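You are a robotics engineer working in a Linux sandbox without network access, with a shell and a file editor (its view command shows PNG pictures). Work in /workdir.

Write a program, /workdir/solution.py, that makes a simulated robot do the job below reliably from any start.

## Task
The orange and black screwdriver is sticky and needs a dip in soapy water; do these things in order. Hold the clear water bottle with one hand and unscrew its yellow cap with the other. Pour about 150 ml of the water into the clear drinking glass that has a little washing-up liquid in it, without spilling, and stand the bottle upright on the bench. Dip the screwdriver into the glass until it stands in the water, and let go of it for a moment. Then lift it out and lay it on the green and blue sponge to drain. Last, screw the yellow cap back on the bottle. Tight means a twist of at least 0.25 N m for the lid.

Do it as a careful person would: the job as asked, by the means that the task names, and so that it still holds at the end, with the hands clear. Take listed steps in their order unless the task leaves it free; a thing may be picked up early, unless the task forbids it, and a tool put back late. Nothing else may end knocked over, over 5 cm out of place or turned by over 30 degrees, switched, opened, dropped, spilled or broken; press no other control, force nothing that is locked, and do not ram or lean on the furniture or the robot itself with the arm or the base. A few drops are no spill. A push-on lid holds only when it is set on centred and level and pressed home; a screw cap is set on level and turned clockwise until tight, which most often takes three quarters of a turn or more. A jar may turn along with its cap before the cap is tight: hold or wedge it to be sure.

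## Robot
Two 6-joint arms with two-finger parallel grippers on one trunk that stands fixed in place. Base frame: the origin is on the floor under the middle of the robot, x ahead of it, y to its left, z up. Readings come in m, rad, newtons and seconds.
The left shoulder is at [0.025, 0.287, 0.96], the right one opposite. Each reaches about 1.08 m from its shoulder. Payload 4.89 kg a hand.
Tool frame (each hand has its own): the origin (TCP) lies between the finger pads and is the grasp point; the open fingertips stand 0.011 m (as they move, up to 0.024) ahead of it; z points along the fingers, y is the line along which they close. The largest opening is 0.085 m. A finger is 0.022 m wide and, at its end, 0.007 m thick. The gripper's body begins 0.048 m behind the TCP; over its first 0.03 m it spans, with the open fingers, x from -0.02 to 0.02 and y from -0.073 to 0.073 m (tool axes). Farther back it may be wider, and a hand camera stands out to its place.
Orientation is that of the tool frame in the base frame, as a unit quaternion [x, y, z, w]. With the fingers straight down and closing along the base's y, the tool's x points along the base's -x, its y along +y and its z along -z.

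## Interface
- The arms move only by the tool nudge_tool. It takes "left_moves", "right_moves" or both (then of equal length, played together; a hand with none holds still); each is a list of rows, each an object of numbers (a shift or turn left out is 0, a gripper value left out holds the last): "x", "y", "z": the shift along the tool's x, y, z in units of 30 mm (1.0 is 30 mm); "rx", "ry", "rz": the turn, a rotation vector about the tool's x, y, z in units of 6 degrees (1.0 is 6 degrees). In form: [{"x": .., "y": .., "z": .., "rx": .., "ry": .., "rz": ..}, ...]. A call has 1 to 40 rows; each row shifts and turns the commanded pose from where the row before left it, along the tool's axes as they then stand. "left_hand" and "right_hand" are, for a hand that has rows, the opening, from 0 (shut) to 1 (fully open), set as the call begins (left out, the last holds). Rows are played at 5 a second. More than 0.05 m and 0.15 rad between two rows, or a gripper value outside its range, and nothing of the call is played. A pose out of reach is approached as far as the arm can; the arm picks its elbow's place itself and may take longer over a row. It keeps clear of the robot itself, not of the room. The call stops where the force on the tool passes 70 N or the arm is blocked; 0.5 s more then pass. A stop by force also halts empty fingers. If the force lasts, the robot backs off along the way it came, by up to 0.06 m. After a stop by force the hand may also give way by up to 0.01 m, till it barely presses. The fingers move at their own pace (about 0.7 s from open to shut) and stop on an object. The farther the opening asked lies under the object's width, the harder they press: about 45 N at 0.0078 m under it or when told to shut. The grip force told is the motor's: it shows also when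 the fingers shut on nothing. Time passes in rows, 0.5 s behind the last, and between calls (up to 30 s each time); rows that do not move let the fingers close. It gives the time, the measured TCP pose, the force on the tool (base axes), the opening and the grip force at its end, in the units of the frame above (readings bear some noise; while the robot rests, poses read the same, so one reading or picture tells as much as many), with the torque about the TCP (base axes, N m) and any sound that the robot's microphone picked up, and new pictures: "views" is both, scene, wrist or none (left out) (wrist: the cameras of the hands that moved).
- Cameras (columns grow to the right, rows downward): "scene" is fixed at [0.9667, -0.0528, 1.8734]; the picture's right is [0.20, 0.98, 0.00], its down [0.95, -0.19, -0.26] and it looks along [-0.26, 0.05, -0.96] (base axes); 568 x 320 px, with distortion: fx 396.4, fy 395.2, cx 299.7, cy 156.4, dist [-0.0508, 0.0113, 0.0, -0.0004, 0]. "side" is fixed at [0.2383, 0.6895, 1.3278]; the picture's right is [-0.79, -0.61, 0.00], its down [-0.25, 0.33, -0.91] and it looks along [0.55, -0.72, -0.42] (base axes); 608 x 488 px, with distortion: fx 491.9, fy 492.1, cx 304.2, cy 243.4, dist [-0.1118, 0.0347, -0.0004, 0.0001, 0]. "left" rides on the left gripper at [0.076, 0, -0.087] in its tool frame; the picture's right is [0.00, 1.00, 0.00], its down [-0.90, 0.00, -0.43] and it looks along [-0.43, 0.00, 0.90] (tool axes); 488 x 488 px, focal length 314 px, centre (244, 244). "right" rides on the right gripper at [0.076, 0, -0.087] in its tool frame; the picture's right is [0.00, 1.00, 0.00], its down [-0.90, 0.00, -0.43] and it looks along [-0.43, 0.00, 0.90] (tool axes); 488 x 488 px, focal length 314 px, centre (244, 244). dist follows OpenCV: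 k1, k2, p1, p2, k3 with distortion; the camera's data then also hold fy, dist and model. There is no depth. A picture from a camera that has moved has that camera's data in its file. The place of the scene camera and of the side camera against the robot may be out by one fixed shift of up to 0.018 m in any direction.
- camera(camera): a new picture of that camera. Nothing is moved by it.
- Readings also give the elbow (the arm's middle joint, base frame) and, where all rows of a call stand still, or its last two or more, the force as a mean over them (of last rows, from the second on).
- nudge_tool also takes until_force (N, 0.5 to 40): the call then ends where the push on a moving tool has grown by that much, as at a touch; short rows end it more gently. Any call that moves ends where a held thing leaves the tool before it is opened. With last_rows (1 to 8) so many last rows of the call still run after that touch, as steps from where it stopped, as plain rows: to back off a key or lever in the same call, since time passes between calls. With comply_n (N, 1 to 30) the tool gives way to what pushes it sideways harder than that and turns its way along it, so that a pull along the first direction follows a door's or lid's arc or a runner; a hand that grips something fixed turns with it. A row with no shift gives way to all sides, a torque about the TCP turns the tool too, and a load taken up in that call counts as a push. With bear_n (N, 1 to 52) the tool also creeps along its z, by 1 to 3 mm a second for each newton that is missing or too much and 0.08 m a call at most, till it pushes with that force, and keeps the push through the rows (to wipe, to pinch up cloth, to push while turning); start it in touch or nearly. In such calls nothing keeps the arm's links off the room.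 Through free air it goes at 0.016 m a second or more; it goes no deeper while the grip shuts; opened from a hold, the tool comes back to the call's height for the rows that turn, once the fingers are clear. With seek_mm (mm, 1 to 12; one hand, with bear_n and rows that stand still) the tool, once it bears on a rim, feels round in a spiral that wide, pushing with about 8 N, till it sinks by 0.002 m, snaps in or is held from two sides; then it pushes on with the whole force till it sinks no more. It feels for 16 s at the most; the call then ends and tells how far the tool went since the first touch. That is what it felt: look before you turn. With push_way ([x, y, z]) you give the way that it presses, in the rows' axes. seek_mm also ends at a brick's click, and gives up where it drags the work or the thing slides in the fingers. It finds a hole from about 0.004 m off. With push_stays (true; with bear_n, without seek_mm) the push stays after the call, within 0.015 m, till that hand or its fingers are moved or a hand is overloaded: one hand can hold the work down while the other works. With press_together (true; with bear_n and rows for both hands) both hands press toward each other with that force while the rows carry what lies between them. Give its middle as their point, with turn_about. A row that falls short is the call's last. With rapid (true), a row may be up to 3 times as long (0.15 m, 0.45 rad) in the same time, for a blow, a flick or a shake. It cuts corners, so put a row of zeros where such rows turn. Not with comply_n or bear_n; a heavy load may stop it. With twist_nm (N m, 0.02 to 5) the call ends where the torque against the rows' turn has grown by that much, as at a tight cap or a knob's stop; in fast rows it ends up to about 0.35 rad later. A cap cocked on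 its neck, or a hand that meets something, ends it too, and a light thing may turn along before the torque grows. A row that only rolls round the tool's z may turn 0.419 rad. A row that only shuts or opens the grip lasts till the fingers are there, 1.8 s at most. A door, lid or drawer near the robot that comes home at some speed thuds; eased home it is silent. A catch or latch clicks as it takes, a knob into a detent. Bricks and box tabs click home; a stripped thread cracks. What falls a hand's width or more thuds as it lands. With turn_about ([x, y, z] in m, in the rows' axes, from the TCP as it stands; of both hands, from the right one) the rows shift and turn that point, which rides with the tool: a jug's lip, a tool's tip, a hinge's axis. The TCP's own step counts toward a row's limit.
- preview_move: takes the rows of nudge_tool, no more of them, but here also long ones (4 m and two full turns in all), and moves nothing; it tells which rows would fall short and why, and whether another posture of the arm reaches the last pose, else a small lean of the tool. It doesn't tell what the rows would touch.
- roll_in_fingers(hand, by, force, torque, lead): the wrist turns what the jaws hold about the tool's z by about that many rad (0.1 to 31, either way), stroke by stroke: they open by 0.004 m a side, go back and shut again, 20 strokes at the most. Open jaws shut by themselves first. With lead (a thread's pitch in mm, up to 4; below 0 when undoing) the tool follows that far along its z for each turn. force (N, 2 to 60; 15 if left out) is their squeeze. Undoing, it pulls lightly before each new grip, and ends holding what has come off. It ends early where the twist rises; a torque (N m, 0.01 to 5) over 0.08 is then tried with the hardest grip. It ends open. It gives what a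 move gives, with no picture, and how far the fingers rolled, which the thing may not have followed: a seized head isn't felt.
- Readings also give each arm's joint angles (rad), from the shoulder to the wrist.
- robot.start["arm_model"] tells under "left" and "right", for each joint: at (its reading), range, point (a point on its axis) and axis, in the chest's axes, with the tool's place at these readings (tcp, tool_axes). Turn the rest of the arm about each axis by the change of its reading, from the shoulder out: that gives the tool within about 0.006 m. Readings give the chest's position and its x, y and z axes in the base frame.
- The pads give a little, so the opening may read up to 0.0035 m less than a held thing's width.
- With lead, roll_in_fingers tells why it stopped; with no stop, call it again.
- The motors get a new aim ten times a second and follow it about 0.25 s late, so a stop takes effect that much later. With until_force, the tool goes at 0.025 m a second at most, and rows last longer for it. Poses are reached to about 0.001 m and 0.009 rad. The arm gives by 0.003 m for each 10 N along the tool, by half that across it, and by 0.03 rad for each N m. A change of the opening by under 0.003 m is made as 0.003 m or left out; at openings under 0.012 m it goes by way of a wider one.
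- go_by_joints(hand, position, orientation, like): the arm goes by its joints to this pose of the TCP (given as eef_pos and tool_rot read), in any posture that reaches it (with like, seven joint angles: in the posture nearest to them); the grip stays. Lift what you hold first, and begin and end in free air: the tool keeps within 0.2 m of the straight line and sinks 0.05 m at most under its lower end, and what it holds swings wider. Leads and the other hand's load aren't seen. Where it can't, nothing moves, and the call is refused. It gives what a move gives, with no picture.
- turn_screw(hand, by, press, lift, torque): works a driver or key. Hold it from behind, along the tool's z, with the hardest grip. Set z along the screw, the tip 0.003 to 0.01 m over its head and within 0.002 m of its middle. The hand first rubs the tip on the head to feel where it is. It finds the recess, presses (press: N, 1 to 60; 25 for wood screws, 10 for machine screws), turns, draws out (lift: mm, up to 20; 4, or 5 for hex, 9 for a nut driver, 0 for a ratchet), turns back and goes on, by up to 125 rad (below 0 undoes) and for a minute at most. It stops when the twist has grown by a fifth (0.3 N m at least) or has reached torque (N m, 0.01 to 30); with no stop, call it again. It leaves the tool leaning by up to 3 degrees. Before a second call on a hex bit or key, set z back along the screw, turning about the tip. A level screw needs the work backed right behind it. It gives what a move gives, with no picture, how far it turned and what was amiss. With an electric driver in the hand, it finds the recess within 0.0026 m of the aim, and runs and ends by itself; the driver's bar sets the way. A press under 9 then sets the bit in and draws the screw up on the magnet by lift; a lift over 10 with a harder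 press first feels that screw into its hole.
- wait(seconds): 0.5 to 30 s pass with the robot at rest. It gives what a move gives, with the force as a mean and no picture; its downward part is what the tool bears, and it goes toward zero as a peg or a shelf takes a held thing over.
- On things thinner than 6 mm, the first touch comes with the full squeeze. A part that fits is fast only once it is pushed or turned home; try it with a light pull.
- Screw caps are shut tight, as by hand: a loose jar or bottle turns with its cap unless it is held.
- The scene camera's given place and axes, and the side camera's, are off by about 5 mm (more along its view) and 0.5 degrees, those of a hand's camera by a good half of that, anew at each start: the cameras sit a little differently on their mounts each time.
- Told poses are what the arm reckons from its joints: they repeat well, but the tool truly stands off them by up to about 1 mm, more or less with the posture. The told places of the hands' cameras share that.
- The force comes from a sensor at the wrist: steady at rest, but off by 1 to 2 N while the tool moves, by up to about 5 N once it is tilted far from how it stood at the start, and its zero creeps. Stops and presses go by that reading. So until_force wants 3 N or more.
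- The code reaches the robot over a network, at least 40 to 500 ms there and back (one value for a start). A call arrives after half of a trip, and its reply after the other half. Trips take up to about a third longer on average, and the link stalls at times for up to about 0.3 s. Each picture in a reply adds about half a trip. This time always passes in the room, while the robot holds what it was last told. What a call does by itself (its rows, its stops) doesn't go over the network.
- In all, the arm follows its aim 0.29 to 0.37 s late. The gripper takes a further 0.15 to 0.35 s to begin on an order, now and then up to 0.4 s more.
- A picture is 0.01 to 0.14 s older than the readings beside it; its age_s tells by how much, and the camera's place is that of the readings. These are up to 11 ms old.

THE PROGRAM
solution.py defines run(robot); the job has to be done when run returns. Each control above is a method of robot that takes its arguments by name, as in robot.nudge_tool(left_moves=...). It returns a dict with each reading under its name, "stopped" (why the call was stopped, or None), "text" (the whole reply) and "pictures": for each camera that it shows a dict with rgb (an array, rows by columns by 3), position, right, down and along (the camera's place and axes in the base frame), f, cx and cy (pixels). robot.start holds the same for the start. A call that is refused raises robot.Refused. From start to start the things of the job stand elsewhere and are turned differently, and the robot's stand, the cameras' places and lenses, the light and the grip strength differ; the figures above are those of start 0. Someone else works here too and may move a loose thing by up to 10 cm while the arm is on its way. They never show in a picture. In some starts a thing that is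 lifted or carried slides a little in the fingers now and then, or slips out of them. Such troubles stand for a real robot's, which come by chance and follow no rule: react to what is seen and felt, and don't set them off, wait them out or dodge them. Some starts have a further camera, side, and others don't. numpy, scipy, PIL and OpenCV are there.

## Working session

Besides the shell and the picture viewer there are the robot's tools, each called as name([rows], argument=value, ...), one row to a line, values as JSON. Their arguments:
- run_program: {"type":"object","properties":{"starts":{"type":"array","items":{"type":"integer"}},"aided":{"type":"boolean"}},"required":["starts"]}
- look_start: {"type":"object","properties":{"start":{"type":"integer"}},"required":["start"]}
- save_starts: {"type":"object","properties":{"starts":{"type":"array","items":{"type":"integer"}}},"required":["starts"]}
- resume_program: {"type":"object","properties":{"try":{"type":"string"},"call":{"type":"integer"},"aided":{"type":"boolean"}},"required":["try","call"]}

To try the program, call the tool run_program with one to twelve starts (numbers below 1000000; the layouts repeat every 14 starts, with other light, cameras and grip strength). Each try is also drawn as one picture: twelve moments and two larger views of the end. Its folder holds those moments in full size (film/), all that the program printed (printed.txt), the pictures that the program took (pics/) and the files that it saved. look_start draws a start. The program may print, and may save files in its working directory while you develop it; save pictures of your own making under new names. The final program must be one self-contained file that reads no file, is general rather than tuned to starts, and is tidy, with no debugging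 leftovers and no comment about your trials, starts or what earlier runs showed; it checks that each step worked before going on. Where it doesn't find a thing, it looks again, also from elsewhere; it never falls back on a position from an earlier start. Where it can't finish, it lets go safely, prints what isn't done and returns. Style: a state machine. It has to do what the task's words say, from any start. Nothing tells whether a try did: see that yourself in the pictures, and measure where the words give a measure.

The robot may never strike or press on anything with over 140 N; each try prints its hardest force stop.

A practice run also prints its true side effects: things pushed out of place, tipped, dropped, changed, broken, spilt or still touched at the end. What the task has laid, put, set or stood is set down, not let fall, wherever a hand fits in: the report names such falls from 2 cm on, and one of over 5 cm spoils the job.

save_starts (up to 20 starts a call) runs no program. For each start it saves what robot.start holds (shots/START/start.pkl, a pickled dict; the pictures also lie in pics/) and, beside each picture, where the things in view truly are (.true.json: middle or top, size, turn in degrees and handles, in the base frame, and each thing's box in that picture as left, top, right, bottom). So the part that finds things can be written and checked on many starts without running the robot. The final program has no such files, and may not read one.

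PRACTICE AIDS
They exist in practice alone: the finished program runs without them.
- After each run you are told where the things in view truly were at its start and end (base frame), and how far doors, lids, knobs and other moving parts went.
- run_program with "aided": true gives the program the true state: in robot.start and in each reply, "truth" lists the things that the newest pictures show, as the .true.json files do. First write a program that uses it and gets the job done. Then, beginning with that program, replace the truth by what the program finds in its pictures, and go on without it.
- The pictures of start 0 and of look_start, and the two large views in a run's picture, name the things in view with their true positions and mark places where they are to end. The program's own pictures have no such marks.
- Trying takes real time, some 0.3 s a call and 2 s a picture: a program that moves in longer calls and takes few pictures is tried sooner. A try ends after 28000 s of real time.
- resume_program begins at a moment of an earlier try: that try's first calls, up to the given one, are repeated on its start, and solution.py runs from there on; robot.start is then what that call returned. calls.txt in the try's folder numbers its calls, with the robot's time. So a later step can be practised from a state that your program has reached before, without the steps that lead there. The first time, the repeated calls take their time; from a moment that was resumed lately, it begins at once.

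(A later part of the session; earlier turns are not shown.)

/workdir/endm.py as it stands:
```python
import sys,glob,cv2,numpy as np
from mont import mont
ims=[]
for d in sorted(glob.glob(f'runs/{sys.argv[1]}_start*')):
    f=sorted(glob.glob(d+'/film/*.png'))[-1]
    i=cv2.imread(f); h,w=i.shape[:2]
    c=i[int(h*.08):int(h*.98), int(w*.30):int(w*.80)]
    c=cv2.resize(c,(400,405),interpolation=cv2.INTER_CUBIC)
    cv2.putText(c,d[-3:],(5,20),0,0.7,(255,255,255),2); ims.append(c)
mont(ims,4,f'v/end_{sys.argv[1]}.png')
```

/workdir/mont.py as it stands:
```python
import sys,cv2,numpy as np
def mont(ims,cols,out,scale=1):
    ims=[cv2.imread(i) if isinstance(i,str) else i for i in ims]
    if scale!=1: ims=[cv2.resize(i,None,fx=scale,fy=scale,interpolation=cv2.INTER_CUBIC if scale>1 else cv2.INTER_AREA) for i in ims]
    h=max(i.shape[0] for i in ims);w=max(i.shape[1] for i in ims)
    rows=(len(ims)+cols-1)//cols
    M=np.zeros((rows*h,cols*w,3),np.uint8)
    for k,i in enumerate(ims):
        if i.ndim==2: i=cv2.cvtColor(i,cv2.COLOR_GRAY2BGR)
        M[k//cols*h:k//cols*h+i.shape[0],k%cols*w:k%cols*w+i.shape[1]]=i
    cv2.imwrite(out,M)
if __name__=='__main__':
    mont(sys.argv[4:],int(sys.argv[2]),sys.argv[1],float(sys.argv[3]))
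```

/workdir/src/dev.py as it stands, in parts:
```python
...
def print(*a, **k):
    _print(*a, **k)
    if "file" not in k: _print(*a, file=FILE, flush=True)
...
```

View /workdir/v/end_037.png

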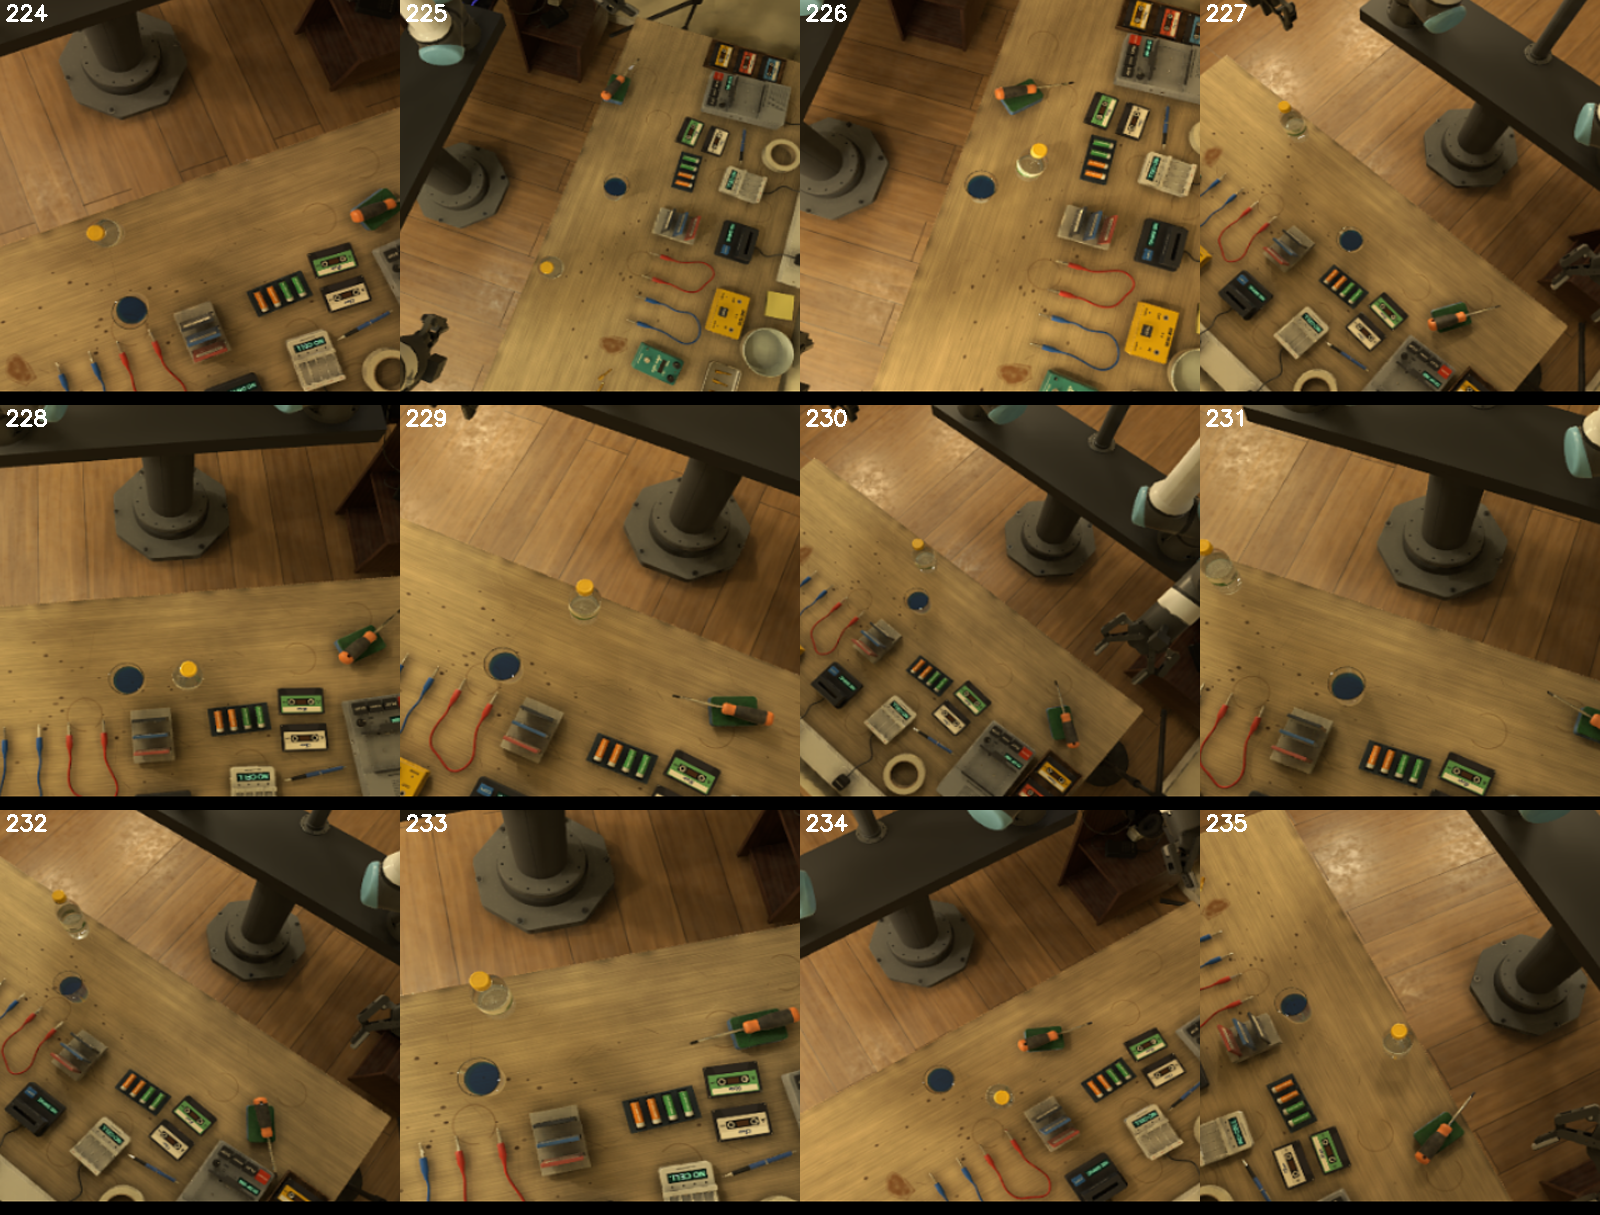

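```bash
cd /workdir && ls runs/037_start232/pics/*.png | tail -16 | tr '\n' ' '; python3 - <<'EOF'
import cv2,glob
from mont import mont
a=sorted(glob.glob('runs/037_start232/pics/*.png'))
print(a[-16:])
ims=['runs/037_start235/pics/225_left.png','runs/037_start235/pics/233_left.png']
L=[x for x in a if 'left' in x or 'right' in x]
mont(ims+a[-14:-12],2,'v/x.png',1.3)
EOF
```

```text
runs/037_start232/pics/205_left.png runs/037_start232/pics/212_left.png runs/037_start232/pics/213_left.png runs/037_start232/pics/221_left.png runs/037_start232/pics/223_scene.png runs/037_start232/pics/226_left.png runs/037_start232/pics/228_left.png runs/037_start232/pics/231_scene.png runs/037_start232/pics/234_right.png runs/037_start232/pics/236_right.png runs/037_start232/pics/241_right.png runs/037_start232/pics/244_right.png runs/037_start232/pics/245_right.png runs/037_start232/pics/257_left.png runs/037_start232/pics/259_scene.png runs/037_start232/pics/260_scene.png ['runs/037_start232/pics/205_left.png', 'runs/037_start232/pics/212_left.png', 'runs/037_start232/pics/213_left.png', 'runs/037_start232/pics/221_left.png', 'runs/037_start232/pics/223_scene.png', 'runs/037_start232/pics/226_left.png', 'runs/037_start232/pics/228_left.png', 'runs/037_start232/pics/231_scene.png', 'runs/037_start232/pics/234_right.png', 'runs/037_start232/pics/236_right.png', 'runs/037_start232/pics/241_right.png', 'runs/037_start232/pics/244_right.png', 'runs/037_start232/pics/245_right.png', 'runs/037_start232/pics/257_left.png', 'runs/037_start232/pics/259_scene.png', 'runs/037_start232/pics/260_scene.png']
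```

View /workdir/v/x.png

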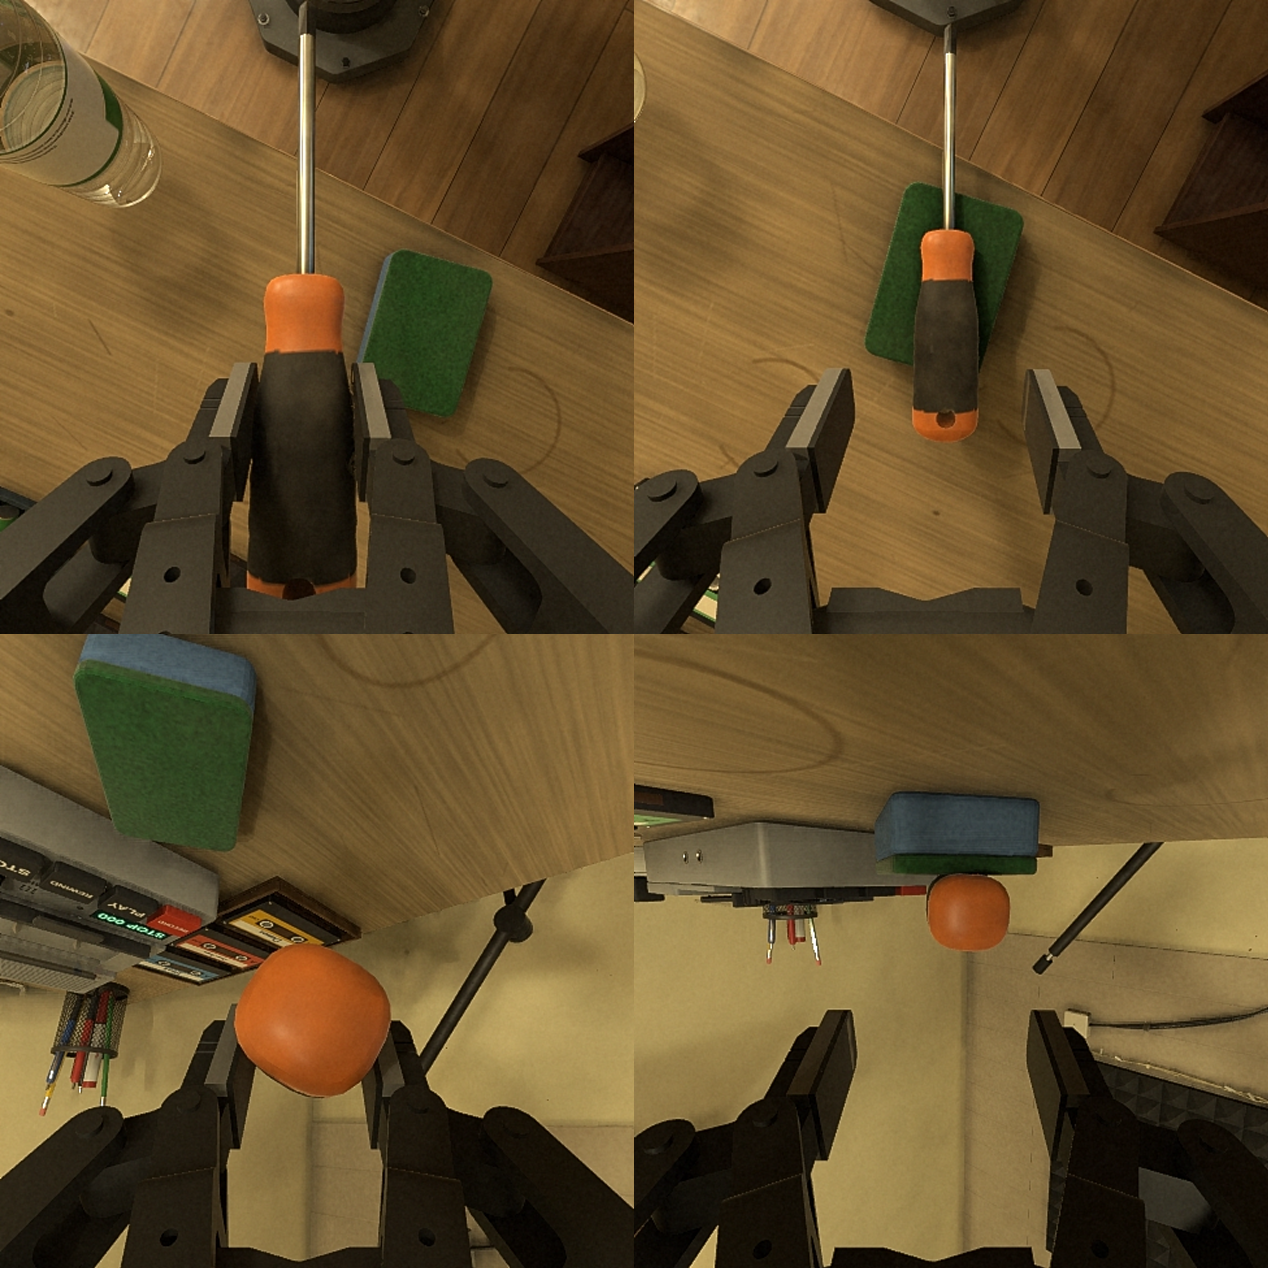

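run_program(starts=[236,237,238,239,240,241,242,243,244,245,246,247])

```text
start 236: the program ran to its end; ended at 622 s after 258 calls; force stops 0; side effects: none; picture: runs/038_start236/film.png
truly, at the start (base frame, m): water bottle middle [0.68, 0.235, 0.856], turned 38.0 degrees; drinking glass middle [0.783, 0.078, 0.805], turned -62.0 degrees; repair bench top top [1.01, -0.02, 0.75], turned 0.0 degrees; cross screwdriver middle [0.722, -0.472, 0.765], turned -56.0 degrees; sponge middle [0.732, 0.393, 0.766]; lid middle [0.68, 0.235, 0.96], turned 38.0 degrees
truly, at the end (base frame, m): water bottle middle [0.769, -0.082, 0.856], turned 15.0 degrees; drinking glass middle [0.783, 0.078, 0.805], turned -62.0 degrees; repair bench top top [1.01, -0.02, 0.75], turned 0.0 degrees; cross screwdriver middle [0.736, 0.426, 0.796], turned 91.0 degrees; sponge middle [0.732, 0.393, 0.766]
truly, parts that move: tape stop key slides from 0 (shut) to 4 (open) mm: -0 at the start, -0 to -0 on the way, -0 at the end; tape rewind key slides from 0 (shut) to 4 (open) mm: -0 at the start, -0 to -0 on the way, -0 at the end; tape play key slides from 0 (shut) to 4 (open) mm: -0 at the start, -0 to -0 on the way, -0 at the end; tape volume knob turns from 0 (shut) to 270 (open) degrees: 0 at the start, 0 to 0 on the way, 0 at the end; pedal power switch slides from 0 (shut) to 12 (open) mm: 0 at the start, 0 to 0 on the way, 0 at the end; pedal footswitch slides from 0 (shut) to 3 (open) mm: -0 at the start, -0 to -0 on the way, -0 at the end; echo mix knob turns from 0 (shut) to 270 (open) degrees: 0 at the start, 0 to 0 on the way, 0 at the end; echo time knob turns from 0 (shut) to 270 (open) degrees: 0 at the start, 0 to 0 on the way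, 0 at the end
SURVEY
HOLD_BOTTLE
STEADY_BOTTLE
UNSCREW
PUT_CAP_DOWN
POUR
STAND_BOTTLE
TAKE_DRIVER
  setback: the driver is not to be seen where it was
SEARCH
TAKE_DRIVER
DIP
TAKE_DRIVER
DRAIN
HOLD_BOTTLE
STEADY_BOTTLE
TAKE_CAP
SCREW_ON
CLEAR_HANDS
Done, with about 149 ml poured.

start 237: the program ran to its end; ended at 522 s after 209 calls; force stops 0; side effects: none; picture: runs/038_start237/film.png
truly, at the start (base frame, m): water bottle middle [0.622, 0.032, 0.856], turned -122.0 degrees; drinking glass middle [0.691, -0.252, 0.805], turned 20.0 degrees; repair bench top top [0.96, -0.07, 0.75], turned 0.0 degrees; cross screwdriver middle [0.722, -0.431, 0.765], turned 106.0 degrees; sponge middle [0.636, 0.387, 0.766]; lid middle [0.622, 0.032, 0.96], turned -122.0 degrees
truly, at the end (base frame, m): water bottle middle [0.636, -0.12, 0.856], turned -115.0 degrees; drinking glass middle [0.691, -0.252, 0.805], turned 20.0 degrees; repair bench top top [0.96, -0.07, 0.75], turned 0.0 degrees; cross screwdriver middle [0.641, 0.421, 0.796], turned 82.0 degrees; sponge middle [0.636, 0.387, 0.766]; lid middle [0.636, -0.12, 0.96], turned 9.0 degrees
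truly, parts that move: tape rewind key slides from 0 (shut) to 4 (open) mm: -0 at the start, -0 to -0 on the way, -0 at the end; tape play key slides from 0 (shut) to 4 (open) mm: -0 at the start, -0 to -0 on the way, -0 at the end; tape stop key slides from 0 (shut) to 4 (open) mm: -0 at the start, -0 to -0 on the way, -0 at the end; pedal power switch slides from 0 (shut) to 12 (open) mm: 0 at the start, 0 to 0 on the way, 0 at the end; echo time knob turns from 0 (shut) to 270 (open) degrees: 0 at the start, 0 to 0 on the way, 0 at the end; echo mix knob turns from 0 (shut) to 270 (open) degrees: 0 at the start, 0 to 0 on the way, 0 at the end; pedal footswitch slides from 0 (shut) to 3 (open) mm: -0 at the start, -0 to -0 on the way, -0 at the end; tape record key slides from 0 (shut) to 4 (open) mm: -0 at the start, -0 to -0 on the way, -0 at the end
SURVEY
HOLD_BOTTLE
STEADY_BOTTLE
UNSCREW
PUT_CAP_DOWN
POUR
STAND_BOTTLE
TAKE_DRIVER
DIP
TAKE_DRIVER
DRAIN
HOLD_BOTTLE
STEADY_BOTTLE
TAKE_CAP
SCREW_ON
CLEAR_HANDS
Done, with about 147 ml poured.

start 238: the program ran to its end; ended at 540 s after 242 calls; force stops 0; side effects: none; picture: runs/038_start238/film.png
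truly, at the start (base frame, m): water bottle middle [0.816, 0.039, 0.856], turned 134.0 degrees; drinking glass middle [0.871, -0.215, 0.805], turned -4.0 degrees; repair bench top top [1.01, -0.07, 0.75], turned 0.0 degrees; cross screwdriver middle [0.737, -0.384, 0.765], turned 3.0 degrees; sponge middle [0.849, 0.367, 0.766]; lid middle [0.816, 0.039, 0.96], turned 134.0 degrees
truly, at the end (base frame, m): water bottle middle [0.687, -0.201, 0.856], turned 105.0 degrees; drinking glass middle [0.871, -0.215, 0.805], turned -4.0 degrees; repair bench top top [1.01, -0.07, 0.75], turned 0.0 degrees; cross screwdriver middle [0.842, 0.397, 0.793], turned 95.0 degrees; sponge middle [0.849, 0.367, 0.766]; lid middle [0.687, -0.201, 0.96], turned -6.0 degrees
truly, parts that move: tape stop key slides from 0 (shut) to 4 (open) mm: -0 at the start, -0 to -0 on the way, -0 at the end; pedal footswitch slides from 0 (shut) to 3 (open) mm: -0 at the start, -0 to -0 on the way, -0 at the end; pedal power switch slides from 0 (shut) to 12 (open) mm: 0 at the start, 0 to 0 on the way, 0 at the end; tape record key slides from 0 (shut) to 4 (open) mm: -0 at the start, -0 to -0 on the way, -0 at the end; tape play key slides from 0 (shut) to 4 (open) mm: -0 at the start, -0 to -0 on the way, -0 at the end; tape rewind key slides from 0 (shut) to 4 (open) mm: -0 at the start, -0 to -0 on the way, -0 at the end; dock copy key slides from 0 (shut) to 3 (open) mm: -0 at the start, -0 to -0 on the way, -0 at the end; tape volume knob turns from 0 (shut) to 270 (open) degrees: 0 at the start, 0 to 0 on the way, 0 at the end
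SURVEY
HOLD_BOTTLE
STEADY_BOTTLE
UNSCREW
PUT_CAP_DOWN
POUR
STAND_BOTTLE
TAKE_DRIVER
  setback: the driver slipped out of the fingers
SEARCH
TAKE_DRIVER
DIP
TAKE_DRIVER
DRAIN
HOLD_BOTTLE
STEADY_BOTTLE
TAKE_CAP
SCREW_ON
CLEAR_HANDS
Done, with about 147 ml poured.

start 239: the program ran to its end; ended at 529 s after 236 calls; force stops 0; side effects: none; picture: runs/038_start239/film.png
truly, at the start (base frame, m): water bottle middle [0.719, 0.374, 0.856], turned -88.0 degrees; drinking glass middle [0.722, 0.049, 0.805], turned 94.0 degrees; repair bench top top [0.96, 0.03, 0.75], turned 0.0 degrees; cross screwdriver middle [0.733, -0.352, 0.765], turned -94.0 degrees; sponge middle [0.614, 0.402, 0.766]; lid middle [0.719, 0.374, 0.96], turned -88.0 degrees
truly, at the end (base frame, m): water bottle middle [0.64, -0.24, 0.856], turned -170.0 degrees; drinking glass middle [0.722, 0.049, 0.805], turned 94.0 degrees; repair bench top top [0.96, 0.03, 0.75], turned 0.0 degrees; cross screwdriver middle [0.613, 0.44, 0.795], turned 75.0 degrees; sponge middle [0.614, 0.402, 0.766]; lid middle [0.64, -0.24, 0.96], turned -35.0 degrees
truly, parts that move: tape stop key slides from 0 (shut) to 4 (open) mm: -0 at the start, -0 to -0 on the way, -0 at the end; tape rewind key slides from 0 (shut) to 4 (open) mm: -0 at the start, -0 to -0 on the way, -0 at the end; tape volume knob turns from 0 (shut) to 270 (open) degrees: 0 at the start, 0 to 0 on the way, 0 at the end; tape play key slides from 0 (shut) to 4 (open) mm: -0 at the start, -0 to -0 on the way, -0 at the end; tape record key slides from 0 (shut) to 4 (open) mm: -0 at the start, -0 to -0 on the way, -0 at the end; dock copy key slides from 0 (shut) to 3 (open) mm: -0 at the start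, -0 to -0 on the way, -0 at the end; pedal footswitch slides from 0 (shut) to 3 (open) mm: -0 at the start, -0 to -0 on the way, -0 at the end; echo time knob turns from 0 (shut) to 270 (open) degrees: 0 at the start, 0 to 0 on the way, 0 at the end
SURVEY
HOLD_BOTTLE
STEADY_BOTTLE
UNSCREW
PUT_CAP_DOWN
POUR
STAND_BOTTLE
TAKE_DRIVER
DIP
TAKE_DRIVER
DRAIN
HOLD_BOTTLE
STEADY_BOTTLE
TAKE_CAP
SCREW_ON
CLEAR_HANDS
Done, with about 147 ml poured.

start 240: the program ran to its end; ended at 497 s after 223 calls; force stops 0; side effects: none; picture: runs/038_start240/film.png
truly, at the start (base frame, m): water bottle middle [0.765, 0.049, 0.856], turned -13.0 degrees; drinking glass middle [0.661, -0.035, 0.805], turned 100.0 degrees; repair bench top top [0.96, -0.02, 0.75], turned 0.0 degrees; cross screwdriver middle [0.779, -0.346, 0.765], turned -5.0 degrees; sponge middle [0.675, 0.251, 0.766]; lid middle [0.765, 0.049, 0.96], turned -13.0 degrees
truly, at the end (base frame, m): water bottle middle [0.754, 0.053, 0.856], turned -16.0 degrees; drinking glass middle [0.661, -0.035, 0.805], turned 100.0 degrees; repair bench top top [0.96, -0.02, 0.75], turned 0.0 degrees; cross screwdriver middle [0.7, 0.277, 0.795], turned 38.0 degrees; sponge middle [0.675, 0.251, 0.766]
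truly, parts that move: tape stop key slides from 0 (shut) to 4 (open) mm: -0 at the start, -0 to -0 on the way, -0 at the end; pedal power switch slides from 0 (shut) to 12 (open) mm: 0 at the start, 0 to 0 on the way, 0 at the end; pedal footswitch slides from 0 (shut) to 3 (open) mm: -0 at the start, -0 to -0 on the way, -0 at the end; tape rewind key slides from 0 (shut) to 4 (open) mm: -0 at the start, -0 to -0 on the way, -0 at the end; tape volume knob turns from 0 (shut) to 270 (open) degrees: 0 at the start, 0 to 0 on the way, 0 at the end; tape play key slides from 0 (shut) to 4 (open) mm: -0 at the start, -0 to -0 on the way, -0 at the end
SURVEY
HOLD_BOTTLE
STEADY_BOTTLE
UNSCREW
PUT_CAP_DOWN
POUR
STAND_BOTTLE
TAKE_DRIVER
DIP
TAKE_DRIVER
DRAIN
HOLD_BOTTLE
STEADY_BOTTLE
TAKE_CAP
SCREW_ON
CLEAR_HANDS
Done, with about 146 ml poured.

start 241: the program ran to its end; ended at 530 s after 218 calls; force stops 0; side effects: none; picture: runs/038_start241/film.png
truly, at the start (base frame, m): water bottle middle [0.673, 0.114, 0.856], turned 173.0 degrees; drinking glass middle [0.795, 0.015, 0.805], turned 122.0 degrees; repair bench top top [0.96, -0.07, 0.75], turned 0.0 degrees; cross screwdriver middle [0.67, -0.482, 0.765], turned 61.0 degrees; sponge middle [0.778, 0.366, 0.766]; lid middle [0.673, 0.114, 0.96], turned 173.0 degrees
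truly, at the end (base frame, m): water bottle middle [0.638, -0.362, 0.856], turned 155.0 degrees; drinking glass middle [0.795, 0.015, 0.805], turned 122.0 degrees; repair bench top top [0.96, -0.07, 0.75], turned 0.0 degrees; cross screwdriver middle [0.746, 0.382, 0.795], turned 152.0 degrees; sponge middle [0.778, 0.365, 0.766]; lid middle [0.638, -0.362, 0.96], turned -34.0 degrees
truly, parts that move: tape rewind key slides from 0 (shut) to 4 (open) mm: -0 at the start, -0 to -0 on the way, -0 at the end; tape play key slides from 0 (shut) to 4 (open) mm: -0 at the start, -0 to -0 on the way, -0 at the end; tape stop key slides from 0 (shut) to 4 (open) mm: -0 at the start, -0 to -0 on the way, -0 at the end; tape volume knob turns from 0 (shut) to 270 (open) degrees: 0 at the start, 0 to 0 on the way, 0 at the end; pedal power switch slides from 0 (shut) to 12 (open) mm: 0 at the start, 0 to 0 on the way, 0 at the end; pedal footswitch slides from 0 (shut) to 3 (open) mm: -0 at the start, -0 to -0 on the way, -0 at the end; echo mix knob turns from 0 (shut) to 270 (open) degrees: 0 at the start, 0 to 0 on the way, 0 at the end; echo time knob turns from 0 (shut) to 270 (open) degrees: 0 at the start, 0 to 0 on the way, 0 at the end
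SURVEY
HOLD_BOTTLE
STEADY_BOTTLE
UNSCREW
PUT_CAP_DOWN
POUR
STAND_BOTTLE
TAKE_DRIVER
DIP
TAKE_DRIVER
DRAIN
HOLD_BOTTLE
STEADY_BOTTLE
TAKE_CAP
SCREW_ON
CLEAR_HANDS
Done, with about 152 ml poured.

start 242: the program ran to its end; ended at 548 s after 230 calls; force stops 0; side effects: none; picture: runs/038_start242/film.png
truly, at the start (base frame, m): water bottle middle [0.613, -0.12, 0.856], turned -134.0 degrees; drinking glass middle [0.801, -0.139, 0.805], turned 172.0 degrees; repair bench top top [0.96, -0.07, 0.75], turned 0.0 degrees; cross screwdriver middle [0.847, -0.401, 0.765], turned -92.0 degrees; sponge middle [0.755, 0.381, 0.766]; lid middle [0.613, -0.12, 0.96], turned -134.0 degrees
truly, at the end (base frame, m): water bottle middle [0.8, -0.012, 0.856], turned -84.0 degrees; drinking glass middle [0.801, -0.139, 0.805], turned 172.0 degrees; repair bench top top [0.96, -0.07, 0.75], turned 0.0 degrees; cross screwdriver middle [0.735, 0.407, 0.795], turned 125.0 degrees; sponge middle [0.755, 0.381, 0.766]
truly, parts that move: tape rewind key slides from 0 (shut) to 4 (open) mm: -0 at the start, -0 to -0 on the way, -0 at the end; tape play key slides from 0 (shut) to 4 (open) mm: -0 at the start, -0 to -0 on the way, -0 at the end; tape stop key slides from 0 (shut) to 4 (open) mm: -0 at the start, -0 to -0 on the way, -0 at the end; pedal footswitch slides from 0 (shut) to 3 (open) mm: -0 at the start, -0 to -0 on the way, -0 at the end; echo time knob turns from 0 (shut) to 270 (open) degrees: 0 at the start, 0 to 0 on the way, 0 at the end; dock copy key slides from 0 (shut) to 3 (open) mm: -0 at the start, -0 to -0 on the way, -0 at the end; tape record key slides from 0 (shut) to 4 (open) mm: -0 at the start, -0 to -0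 on the way, -0 at the end; tape volume knob turns from 0 (shut) to 270 (open) degrees: 0 at the start, 0 to 0 on the way, 0 at the end
SURVEY
HOLD_BOTTLE
STEADY_BOTTLE
UNSCREW
PUT_CAP_DOWN
POUR
STAND_BOTTLE
TAKE_DRIVER
DIP
TAKE_DRIVER
DRAIN
HOLD_BOTTLE
STEADY_BOTTLE
TAKE_CAP
SCREW_ON
CLEAR_HANDS
Done, with about 150 ml poured.

start 243: the program ran to its end; ended at 558 s after 230 calls; force stops 0; side effects: none; picture: runs/038_start243/film.png
truly, at the start (base frame, m): water bottle middle [0.824, 0.109, 0.856], turned 145.0 degrees; drinking glass middle [0.881, -0.206, 0.805], turned 40.0 degrees; repair bench top top [1.01, -0.07, 0.75], turned 0.0 degrees; cross screwdriver middle [0.782, -0.572, 0.765], turned 157.0 degrees; sponge middle [0.772, 0.256, 0.766]; lid middle [0.824, 0.109, 0.96], turned 145.0 degrees
truly, at the end (base frame, m): water bottle middle [0.687, -0.119, 0.856], turned 115.0 degrees; drinking glass middle [0.881, -0.206, 0.805], turned 40.0 degrees; repair bench top top [1.01, -0.07, 0.75], turned 0.0 degrees; cross screwdriver middle [0.777, 0.225, 0.793], turned -78.0 degrees; sponge middle [0.772, 0.256, 0.766]; lid middle [0.687, -0.119, 0.96], turned -37.0 degrees
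truly, parts that move: tape stop key slides from 0 (shut) to 4 (open) mm: -0 at the start, -0 to -0 on the way, -0 at the end; tape rewind key slides from 0 (shut) to 4 (open) mm: -0 at the start, -0 to -0 on the way, -0 at the end; tape volume knob turns from 0 (shut) to 270 (open) degrees: 0 at the start, 0 to 0 on the way, 0 at the end; pedal power switch slides from 0 (shut) to 12 (open) mm: 0 at the start, 0 to 0 on the way, 0 at the end; pedal footswitch slides from 0 (shut) to 3 (open) mm: -0 at the start, -0 to -0 on the way, -0 at the end; echo mix knob turns from 0 (shut) to 270 (open) degrees: 0 at the start, 0 to 0 on the way, 0 at the end; echo time knob turns from 0 (shut) to 270 (open) degrees: 0 at the start, 0 to 0 on the way, 0 at the end; dock copy key slides from 0 (shut) to 3 (open) mm: -0 at the start, -0 to -0 on the way, -0 at the end
SURVEY
HOLD_BOTTLE
STEADY_BOTTLE
UNSCREW
PUT_CAP_DOWN
POUR
STAND_BOTTLE
TAKE_DRIVER
DIP
TAKE_DRIVER
DRAIN
HOLD_BOTTLE
STEADY_BOTTLE
TAKE_CAP
SCREW_ON
CLEAR_HANDS
Done, with about 146 ml poured.

start 244: the program ran to its end; ended at 553 s after 236 calls; force stops 0; side effects: none; picture: runs/038_start244/film.png
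truly, at the start (base frame, m): water bottle middle [0.606, 0.185, 0.856], turned 91.0 degrees; drinking glass middle [0.756, -0.038, 0.805], turned -110.0 degrees; repair bench top top [0.96, -0.02, 0.75], turned 0.0 degrees; cross screwdriver middle [0.66, -0.378, 0.765], turned 152.0 degrees; sponge middle [0.77, 0.517, 0.766]; lid middle [0.606, 0.185, 0.96], turned 91.0 degrees
truly, at the end (base frame, m): water bottle middle [0.641, -0.122, 0.856], turned 91.0 degrees; drinking glass middle [0.756, -0.038, 0.805], turned -110.0 degrees; repair bench top top [0.96, -0.02, 0.75], turned 0.0 degrees; cross screwdriver middle [0.759, 0.489, 0.795], turned -112.0 degrees; sponge middle [0.77, 0.517, 0.766]; lid middle [0.641, -0.122, 0.96], turned -120.0 degrees
truly, parts that move: tape stop key slides from 0 (shut) to 4 (open) mm: -0 at the start, -0 to -0 on the way, -0 at the end; tape rewind key slides from 0 (shut) to 4 (open) mm: -0 at the start, -0 to -0 on the way, -0 at the end; tape volume knob turns from 0 (shut) to 270 (open) degrees: 0 at the start, 0 to 0 on the way, 0 at the end; pedal footswitch slides from 0 (shut) to 3 (open) mm: -0 at the start, -0 to -0 on the way, -0 at the end; echo time knob turns from 0 (shut) to 270 (open) degrees: 0 at the start, 0 to 0 on the way, 0 at the end; echo mix knob turns from 0 (shut) to 270 (open) degrees: 0 at the start, 0 to 0 on the way, 0 at the end; dock copy key slides from 0 (shut) to 3 (open) mm: -0 at the start, -0 to -0 on the way, -0 at the end; tape record key slides from 0 (shut) to 4 (open) mm: -0 at the start, -0 to -0 on the way, -0 at the end
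SURVEY
HOLD_BOTTLE
STEADY_BOTTLE
UNSCREW
PUT_CAP_DOWN
POUR
STAND_BOTTLE
TAKE_DRIVER
DIP
TAKE_DRIVER
DRAIN
HOLD_BOTTLE
STEADY_BOTTLE
TAKE_CAP
SCREW_ON
CLEAR_HANDS
Done, with about 150 ml poured.

start 245: the program ran to its end; ended at 573 s after 219 calls; force stops 0; side effects: none; picture: runs/038_start245/film.png
truly, at the start (base frame, m): water bottle middle [0.753, 0.303, 0.856], turned 88.0 degrees; drinking glass middle [0.795, -0.005, 0.805], turned 101.0 degrees; cross screwdriver middle [0.699, -0.493, 0.765], turned 61.0 degrees; sponge middle [0.688, 0.502, 0.766]; lid middle [0.753, 0.303, 0.96], turned 88.0 degrees
truly, at the end (base frame, m): water bottle middle [0.635, -0.36, 0.856], turned 58.0 degrees; drinking glass middle [0.795, -0.005, 0.805], turned 101.0 degrees; cross screwdriver middle [0.669, 0.476, 0.795], turned -105.0 degrees; sponge middle [0.688, 0.502, 0.766]; lid middle [0.635, -0.36, 0.96], turned -111.0 degrees
truly, parts that move: tape stop key slides from 0 (shut) to 4 (open) mm: -0 at the start, -0 to -0 on the way, -0 at the end; tape rewind key slides from 0 (shut) to 4 (open) mm: -0 at the start, -0 to -0 on the way, -0 at the end; tape play key slides from 0 (shut) to 4 (open) mm: -0 at the start, -0 to -0 on the way, -0 at the end; tape record key slides from 0 (shut) to 4 (open) mm: -0 at the start, -0 to -0 on the way, -0 at the end; tape volume knob turns from 0 (shut) to 270 (open) degrees: 0 at the start, 0 to 0 on the way, 0 at the end; tape recorder lid turns from 0 (shut) to 100 (open) degrees: -0 at the start, -0 to -0 on the way, -0 at the end; pedal footswitch slides from 0 (shut) to 3 (open) mm: -0 at the start, -0 to -0 on the way, -0 at the end; pedal power switch slides from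 0 (shut) to 12 (open) mm: 0 at the start, 0 to 0 on the way, 0 at the end
SURVEY
HOLD_BOTTLE
STEADY_BOTTLE
UNSCREW
PUT_CAP_DOWN
POUR
STAND_BOTTLE
TAKE_DRIVER
DIP
TAKE_DRIVER
DRAIN
HOLD_BOTTLE
STEADY_BOTTLE
TAKE_CAP
SCREW_ON
CLEAR_HANDS
Done, with about 154 ml poured.

start 246: the program ran to its end; ended at 512 s after 230 calls; force stops 0; side effects: none; picture: runs/038_start246/film.png
truly, at the start (base frame, m): water bottle middle [0.717, 0.088, 0.856], turned 33.0 degrees; drinking glass middle [0.797, -0.182, 0.805], turned -22.0 degrees; repair bench top top [0.96, -0.02, 0.75], turned 0.0 degrees; cross screwdriver middle [0.753, -0.076, 0.765], turned 168.0 degrees; sponge middle [0.801, 0.425, 0.766]; lid middle [0.717, 0.088, 0.96], turned 33.0 degrees
truly, at the end (base frame, m): water bottle middle [0.64, -0.321, 0.856], turned 14.0 degrees; drinking glass middle [0.797, -0.182, 0.805], turned -22.0 degrees; repair bench top top [0.96, -0.02, 0.75], turned 0.0 degrees; cross screwdriver middle [0.783, 0.406, 0.793], turned -122.0 degrees; sponge middle [0.801, 0.425, 0.766]; lid middle [0.64, -0.321, 0.96], turned -147.0 degrees
truly, parts that move: tape stop key slides from 0 (shut) to 4 (open) mm: -0 at the start, -0 to -0 on the way, -0 at the end; pedal footswitch slides from 0 (shut) to 3 (open) mm: -0 at the start, -0 to -0 on the way, -0 at the end; pedal power switch slides from 0 (shut) to 12 (open) mm: 0 at the start, 0 to 0 on the way, 0 at the end; tape record key slides from 0 (shut) to 4 (open) mm: -0 at the start, -0 to -0 on the way, -0 at the end; tape play key slides from 0 (shut) to 4 (open) mm: -0 at the start, -0 to -0 on the way, -0 at the end; tape rewind key slides from 0 (shut) to 4 (open) mm: -0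 at the start, -0 to -0 on the way, -0 at the end; tape volume knob turns from 0 (shut) to 270 (open) degrees: 0 at the start, 0 to 0 on the way, 0 at the end; tape recorder lid turns from 0 (shut) to 100 (open) degrees: -0 at the start, -0 to -0 on the way, -0 at the end
SURVEY
HOLD_BOTTLE
STEADY_BOTTLE
UNSCREW
PUT_CAP_DOWN
POUR
STAND_BOTTLE
TAKE_DRIVER
DIP
TAKE_DRIVER
  setback: the driver is not where the plan had it
TAKE_DRIVER
DRAIN
HOLD_BOTTLE
STEADY_BOTTLE
TAKE_CAP
SCREW_ON
CLEAR_HANDS
Done, with about 147 ml poured.

start 247: the program ran to its end; ended at 535 s after 224 calls; force stops 0; side effects: none; picture: runs/038_start247/film.png
truly, at the start (base frame, m): water bottle middle [0.779, 0.077, 0.856], turned -174.0 degrees; drinking glass middle [0.79, -0.205, 0.805], turned -164.0 degrees; repair bench top top [0.96, -0.07, 0.75], turned 0.0 degrees; cross screwdriver middle [0.68, -0.339, 0.765], turned -9.0 degrees; sponge middle [0.79, 0.298, 0.766]; lid middle [0.779, 0.077, 0.96], turned -174.0 degrees
truly, at the end (base frame, m): water bottle middle [0.795, 0.0, 0.856], turned -149.0 degrees; drinking glass middle [0.79, -0.205, 0.805], turned -164.0 degrees; repair bench top top [0.96, -0.07, 0.75], turned 0.0 degrees; cross screwdriver middle [0.791, 0.268, 0.793], turned -83.0 degrees; sponge middle [0.79, 0.298, 0.766]
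truly, parts that move: tape rewind key slides from 0 (shut) to 4 (open) mm: -0 at the start, -0 to -0 on the way, -0 at the end; tape play key slides from 0 (shut) to 4 (open) mm: -0 at the start, -0 to -0 on the way, -0 at the end; tape stop key slides from 0 (shut) to 4 (open) mm: -0 at the start, -0 to -0 on the way, -0 at the end; tape volume knob turns from 0 (shut) to 270 (open) degrees: 0 at the start, 0 to 0 on the way, 0 at the end; pedal power switch slides from 0 (shut) to 12 (open) mm: 0 at the start, 0 to 0 on the way, 0 at the end; pedal footswitch slides from 0 (shut) to 3 (open) mm: -0 at the start, -0 to -0 on the way, -0 at the end; tape record key slides from 0 (shut) to 4 (open) mm: -0 at the start, -0 to -0 on the way, -0 at the end; tape recorder lid turns from 0 (shut) to 100 (open) degrees: -0 at the start, -0 to -0 on the way, -0 at the end
SURVEY
HOLD_BOTTLE
STEADY_BOTTLE
UNSCREW
PUT_CAP_DOWN
POUR
STAND_BOTTLE
TAKE_DRIVER
DIP
TAKE_DRIVER
DRAIN
HOLD_BOTTLE
STEADY_BOTTLE
TAKE_CAP
SCREW_ON
CLEAR_HANDS
Done, with about 146 ml poured.
```

```bash
cd /workdir && python3 endm.py 038
```

```text
(no output)
```

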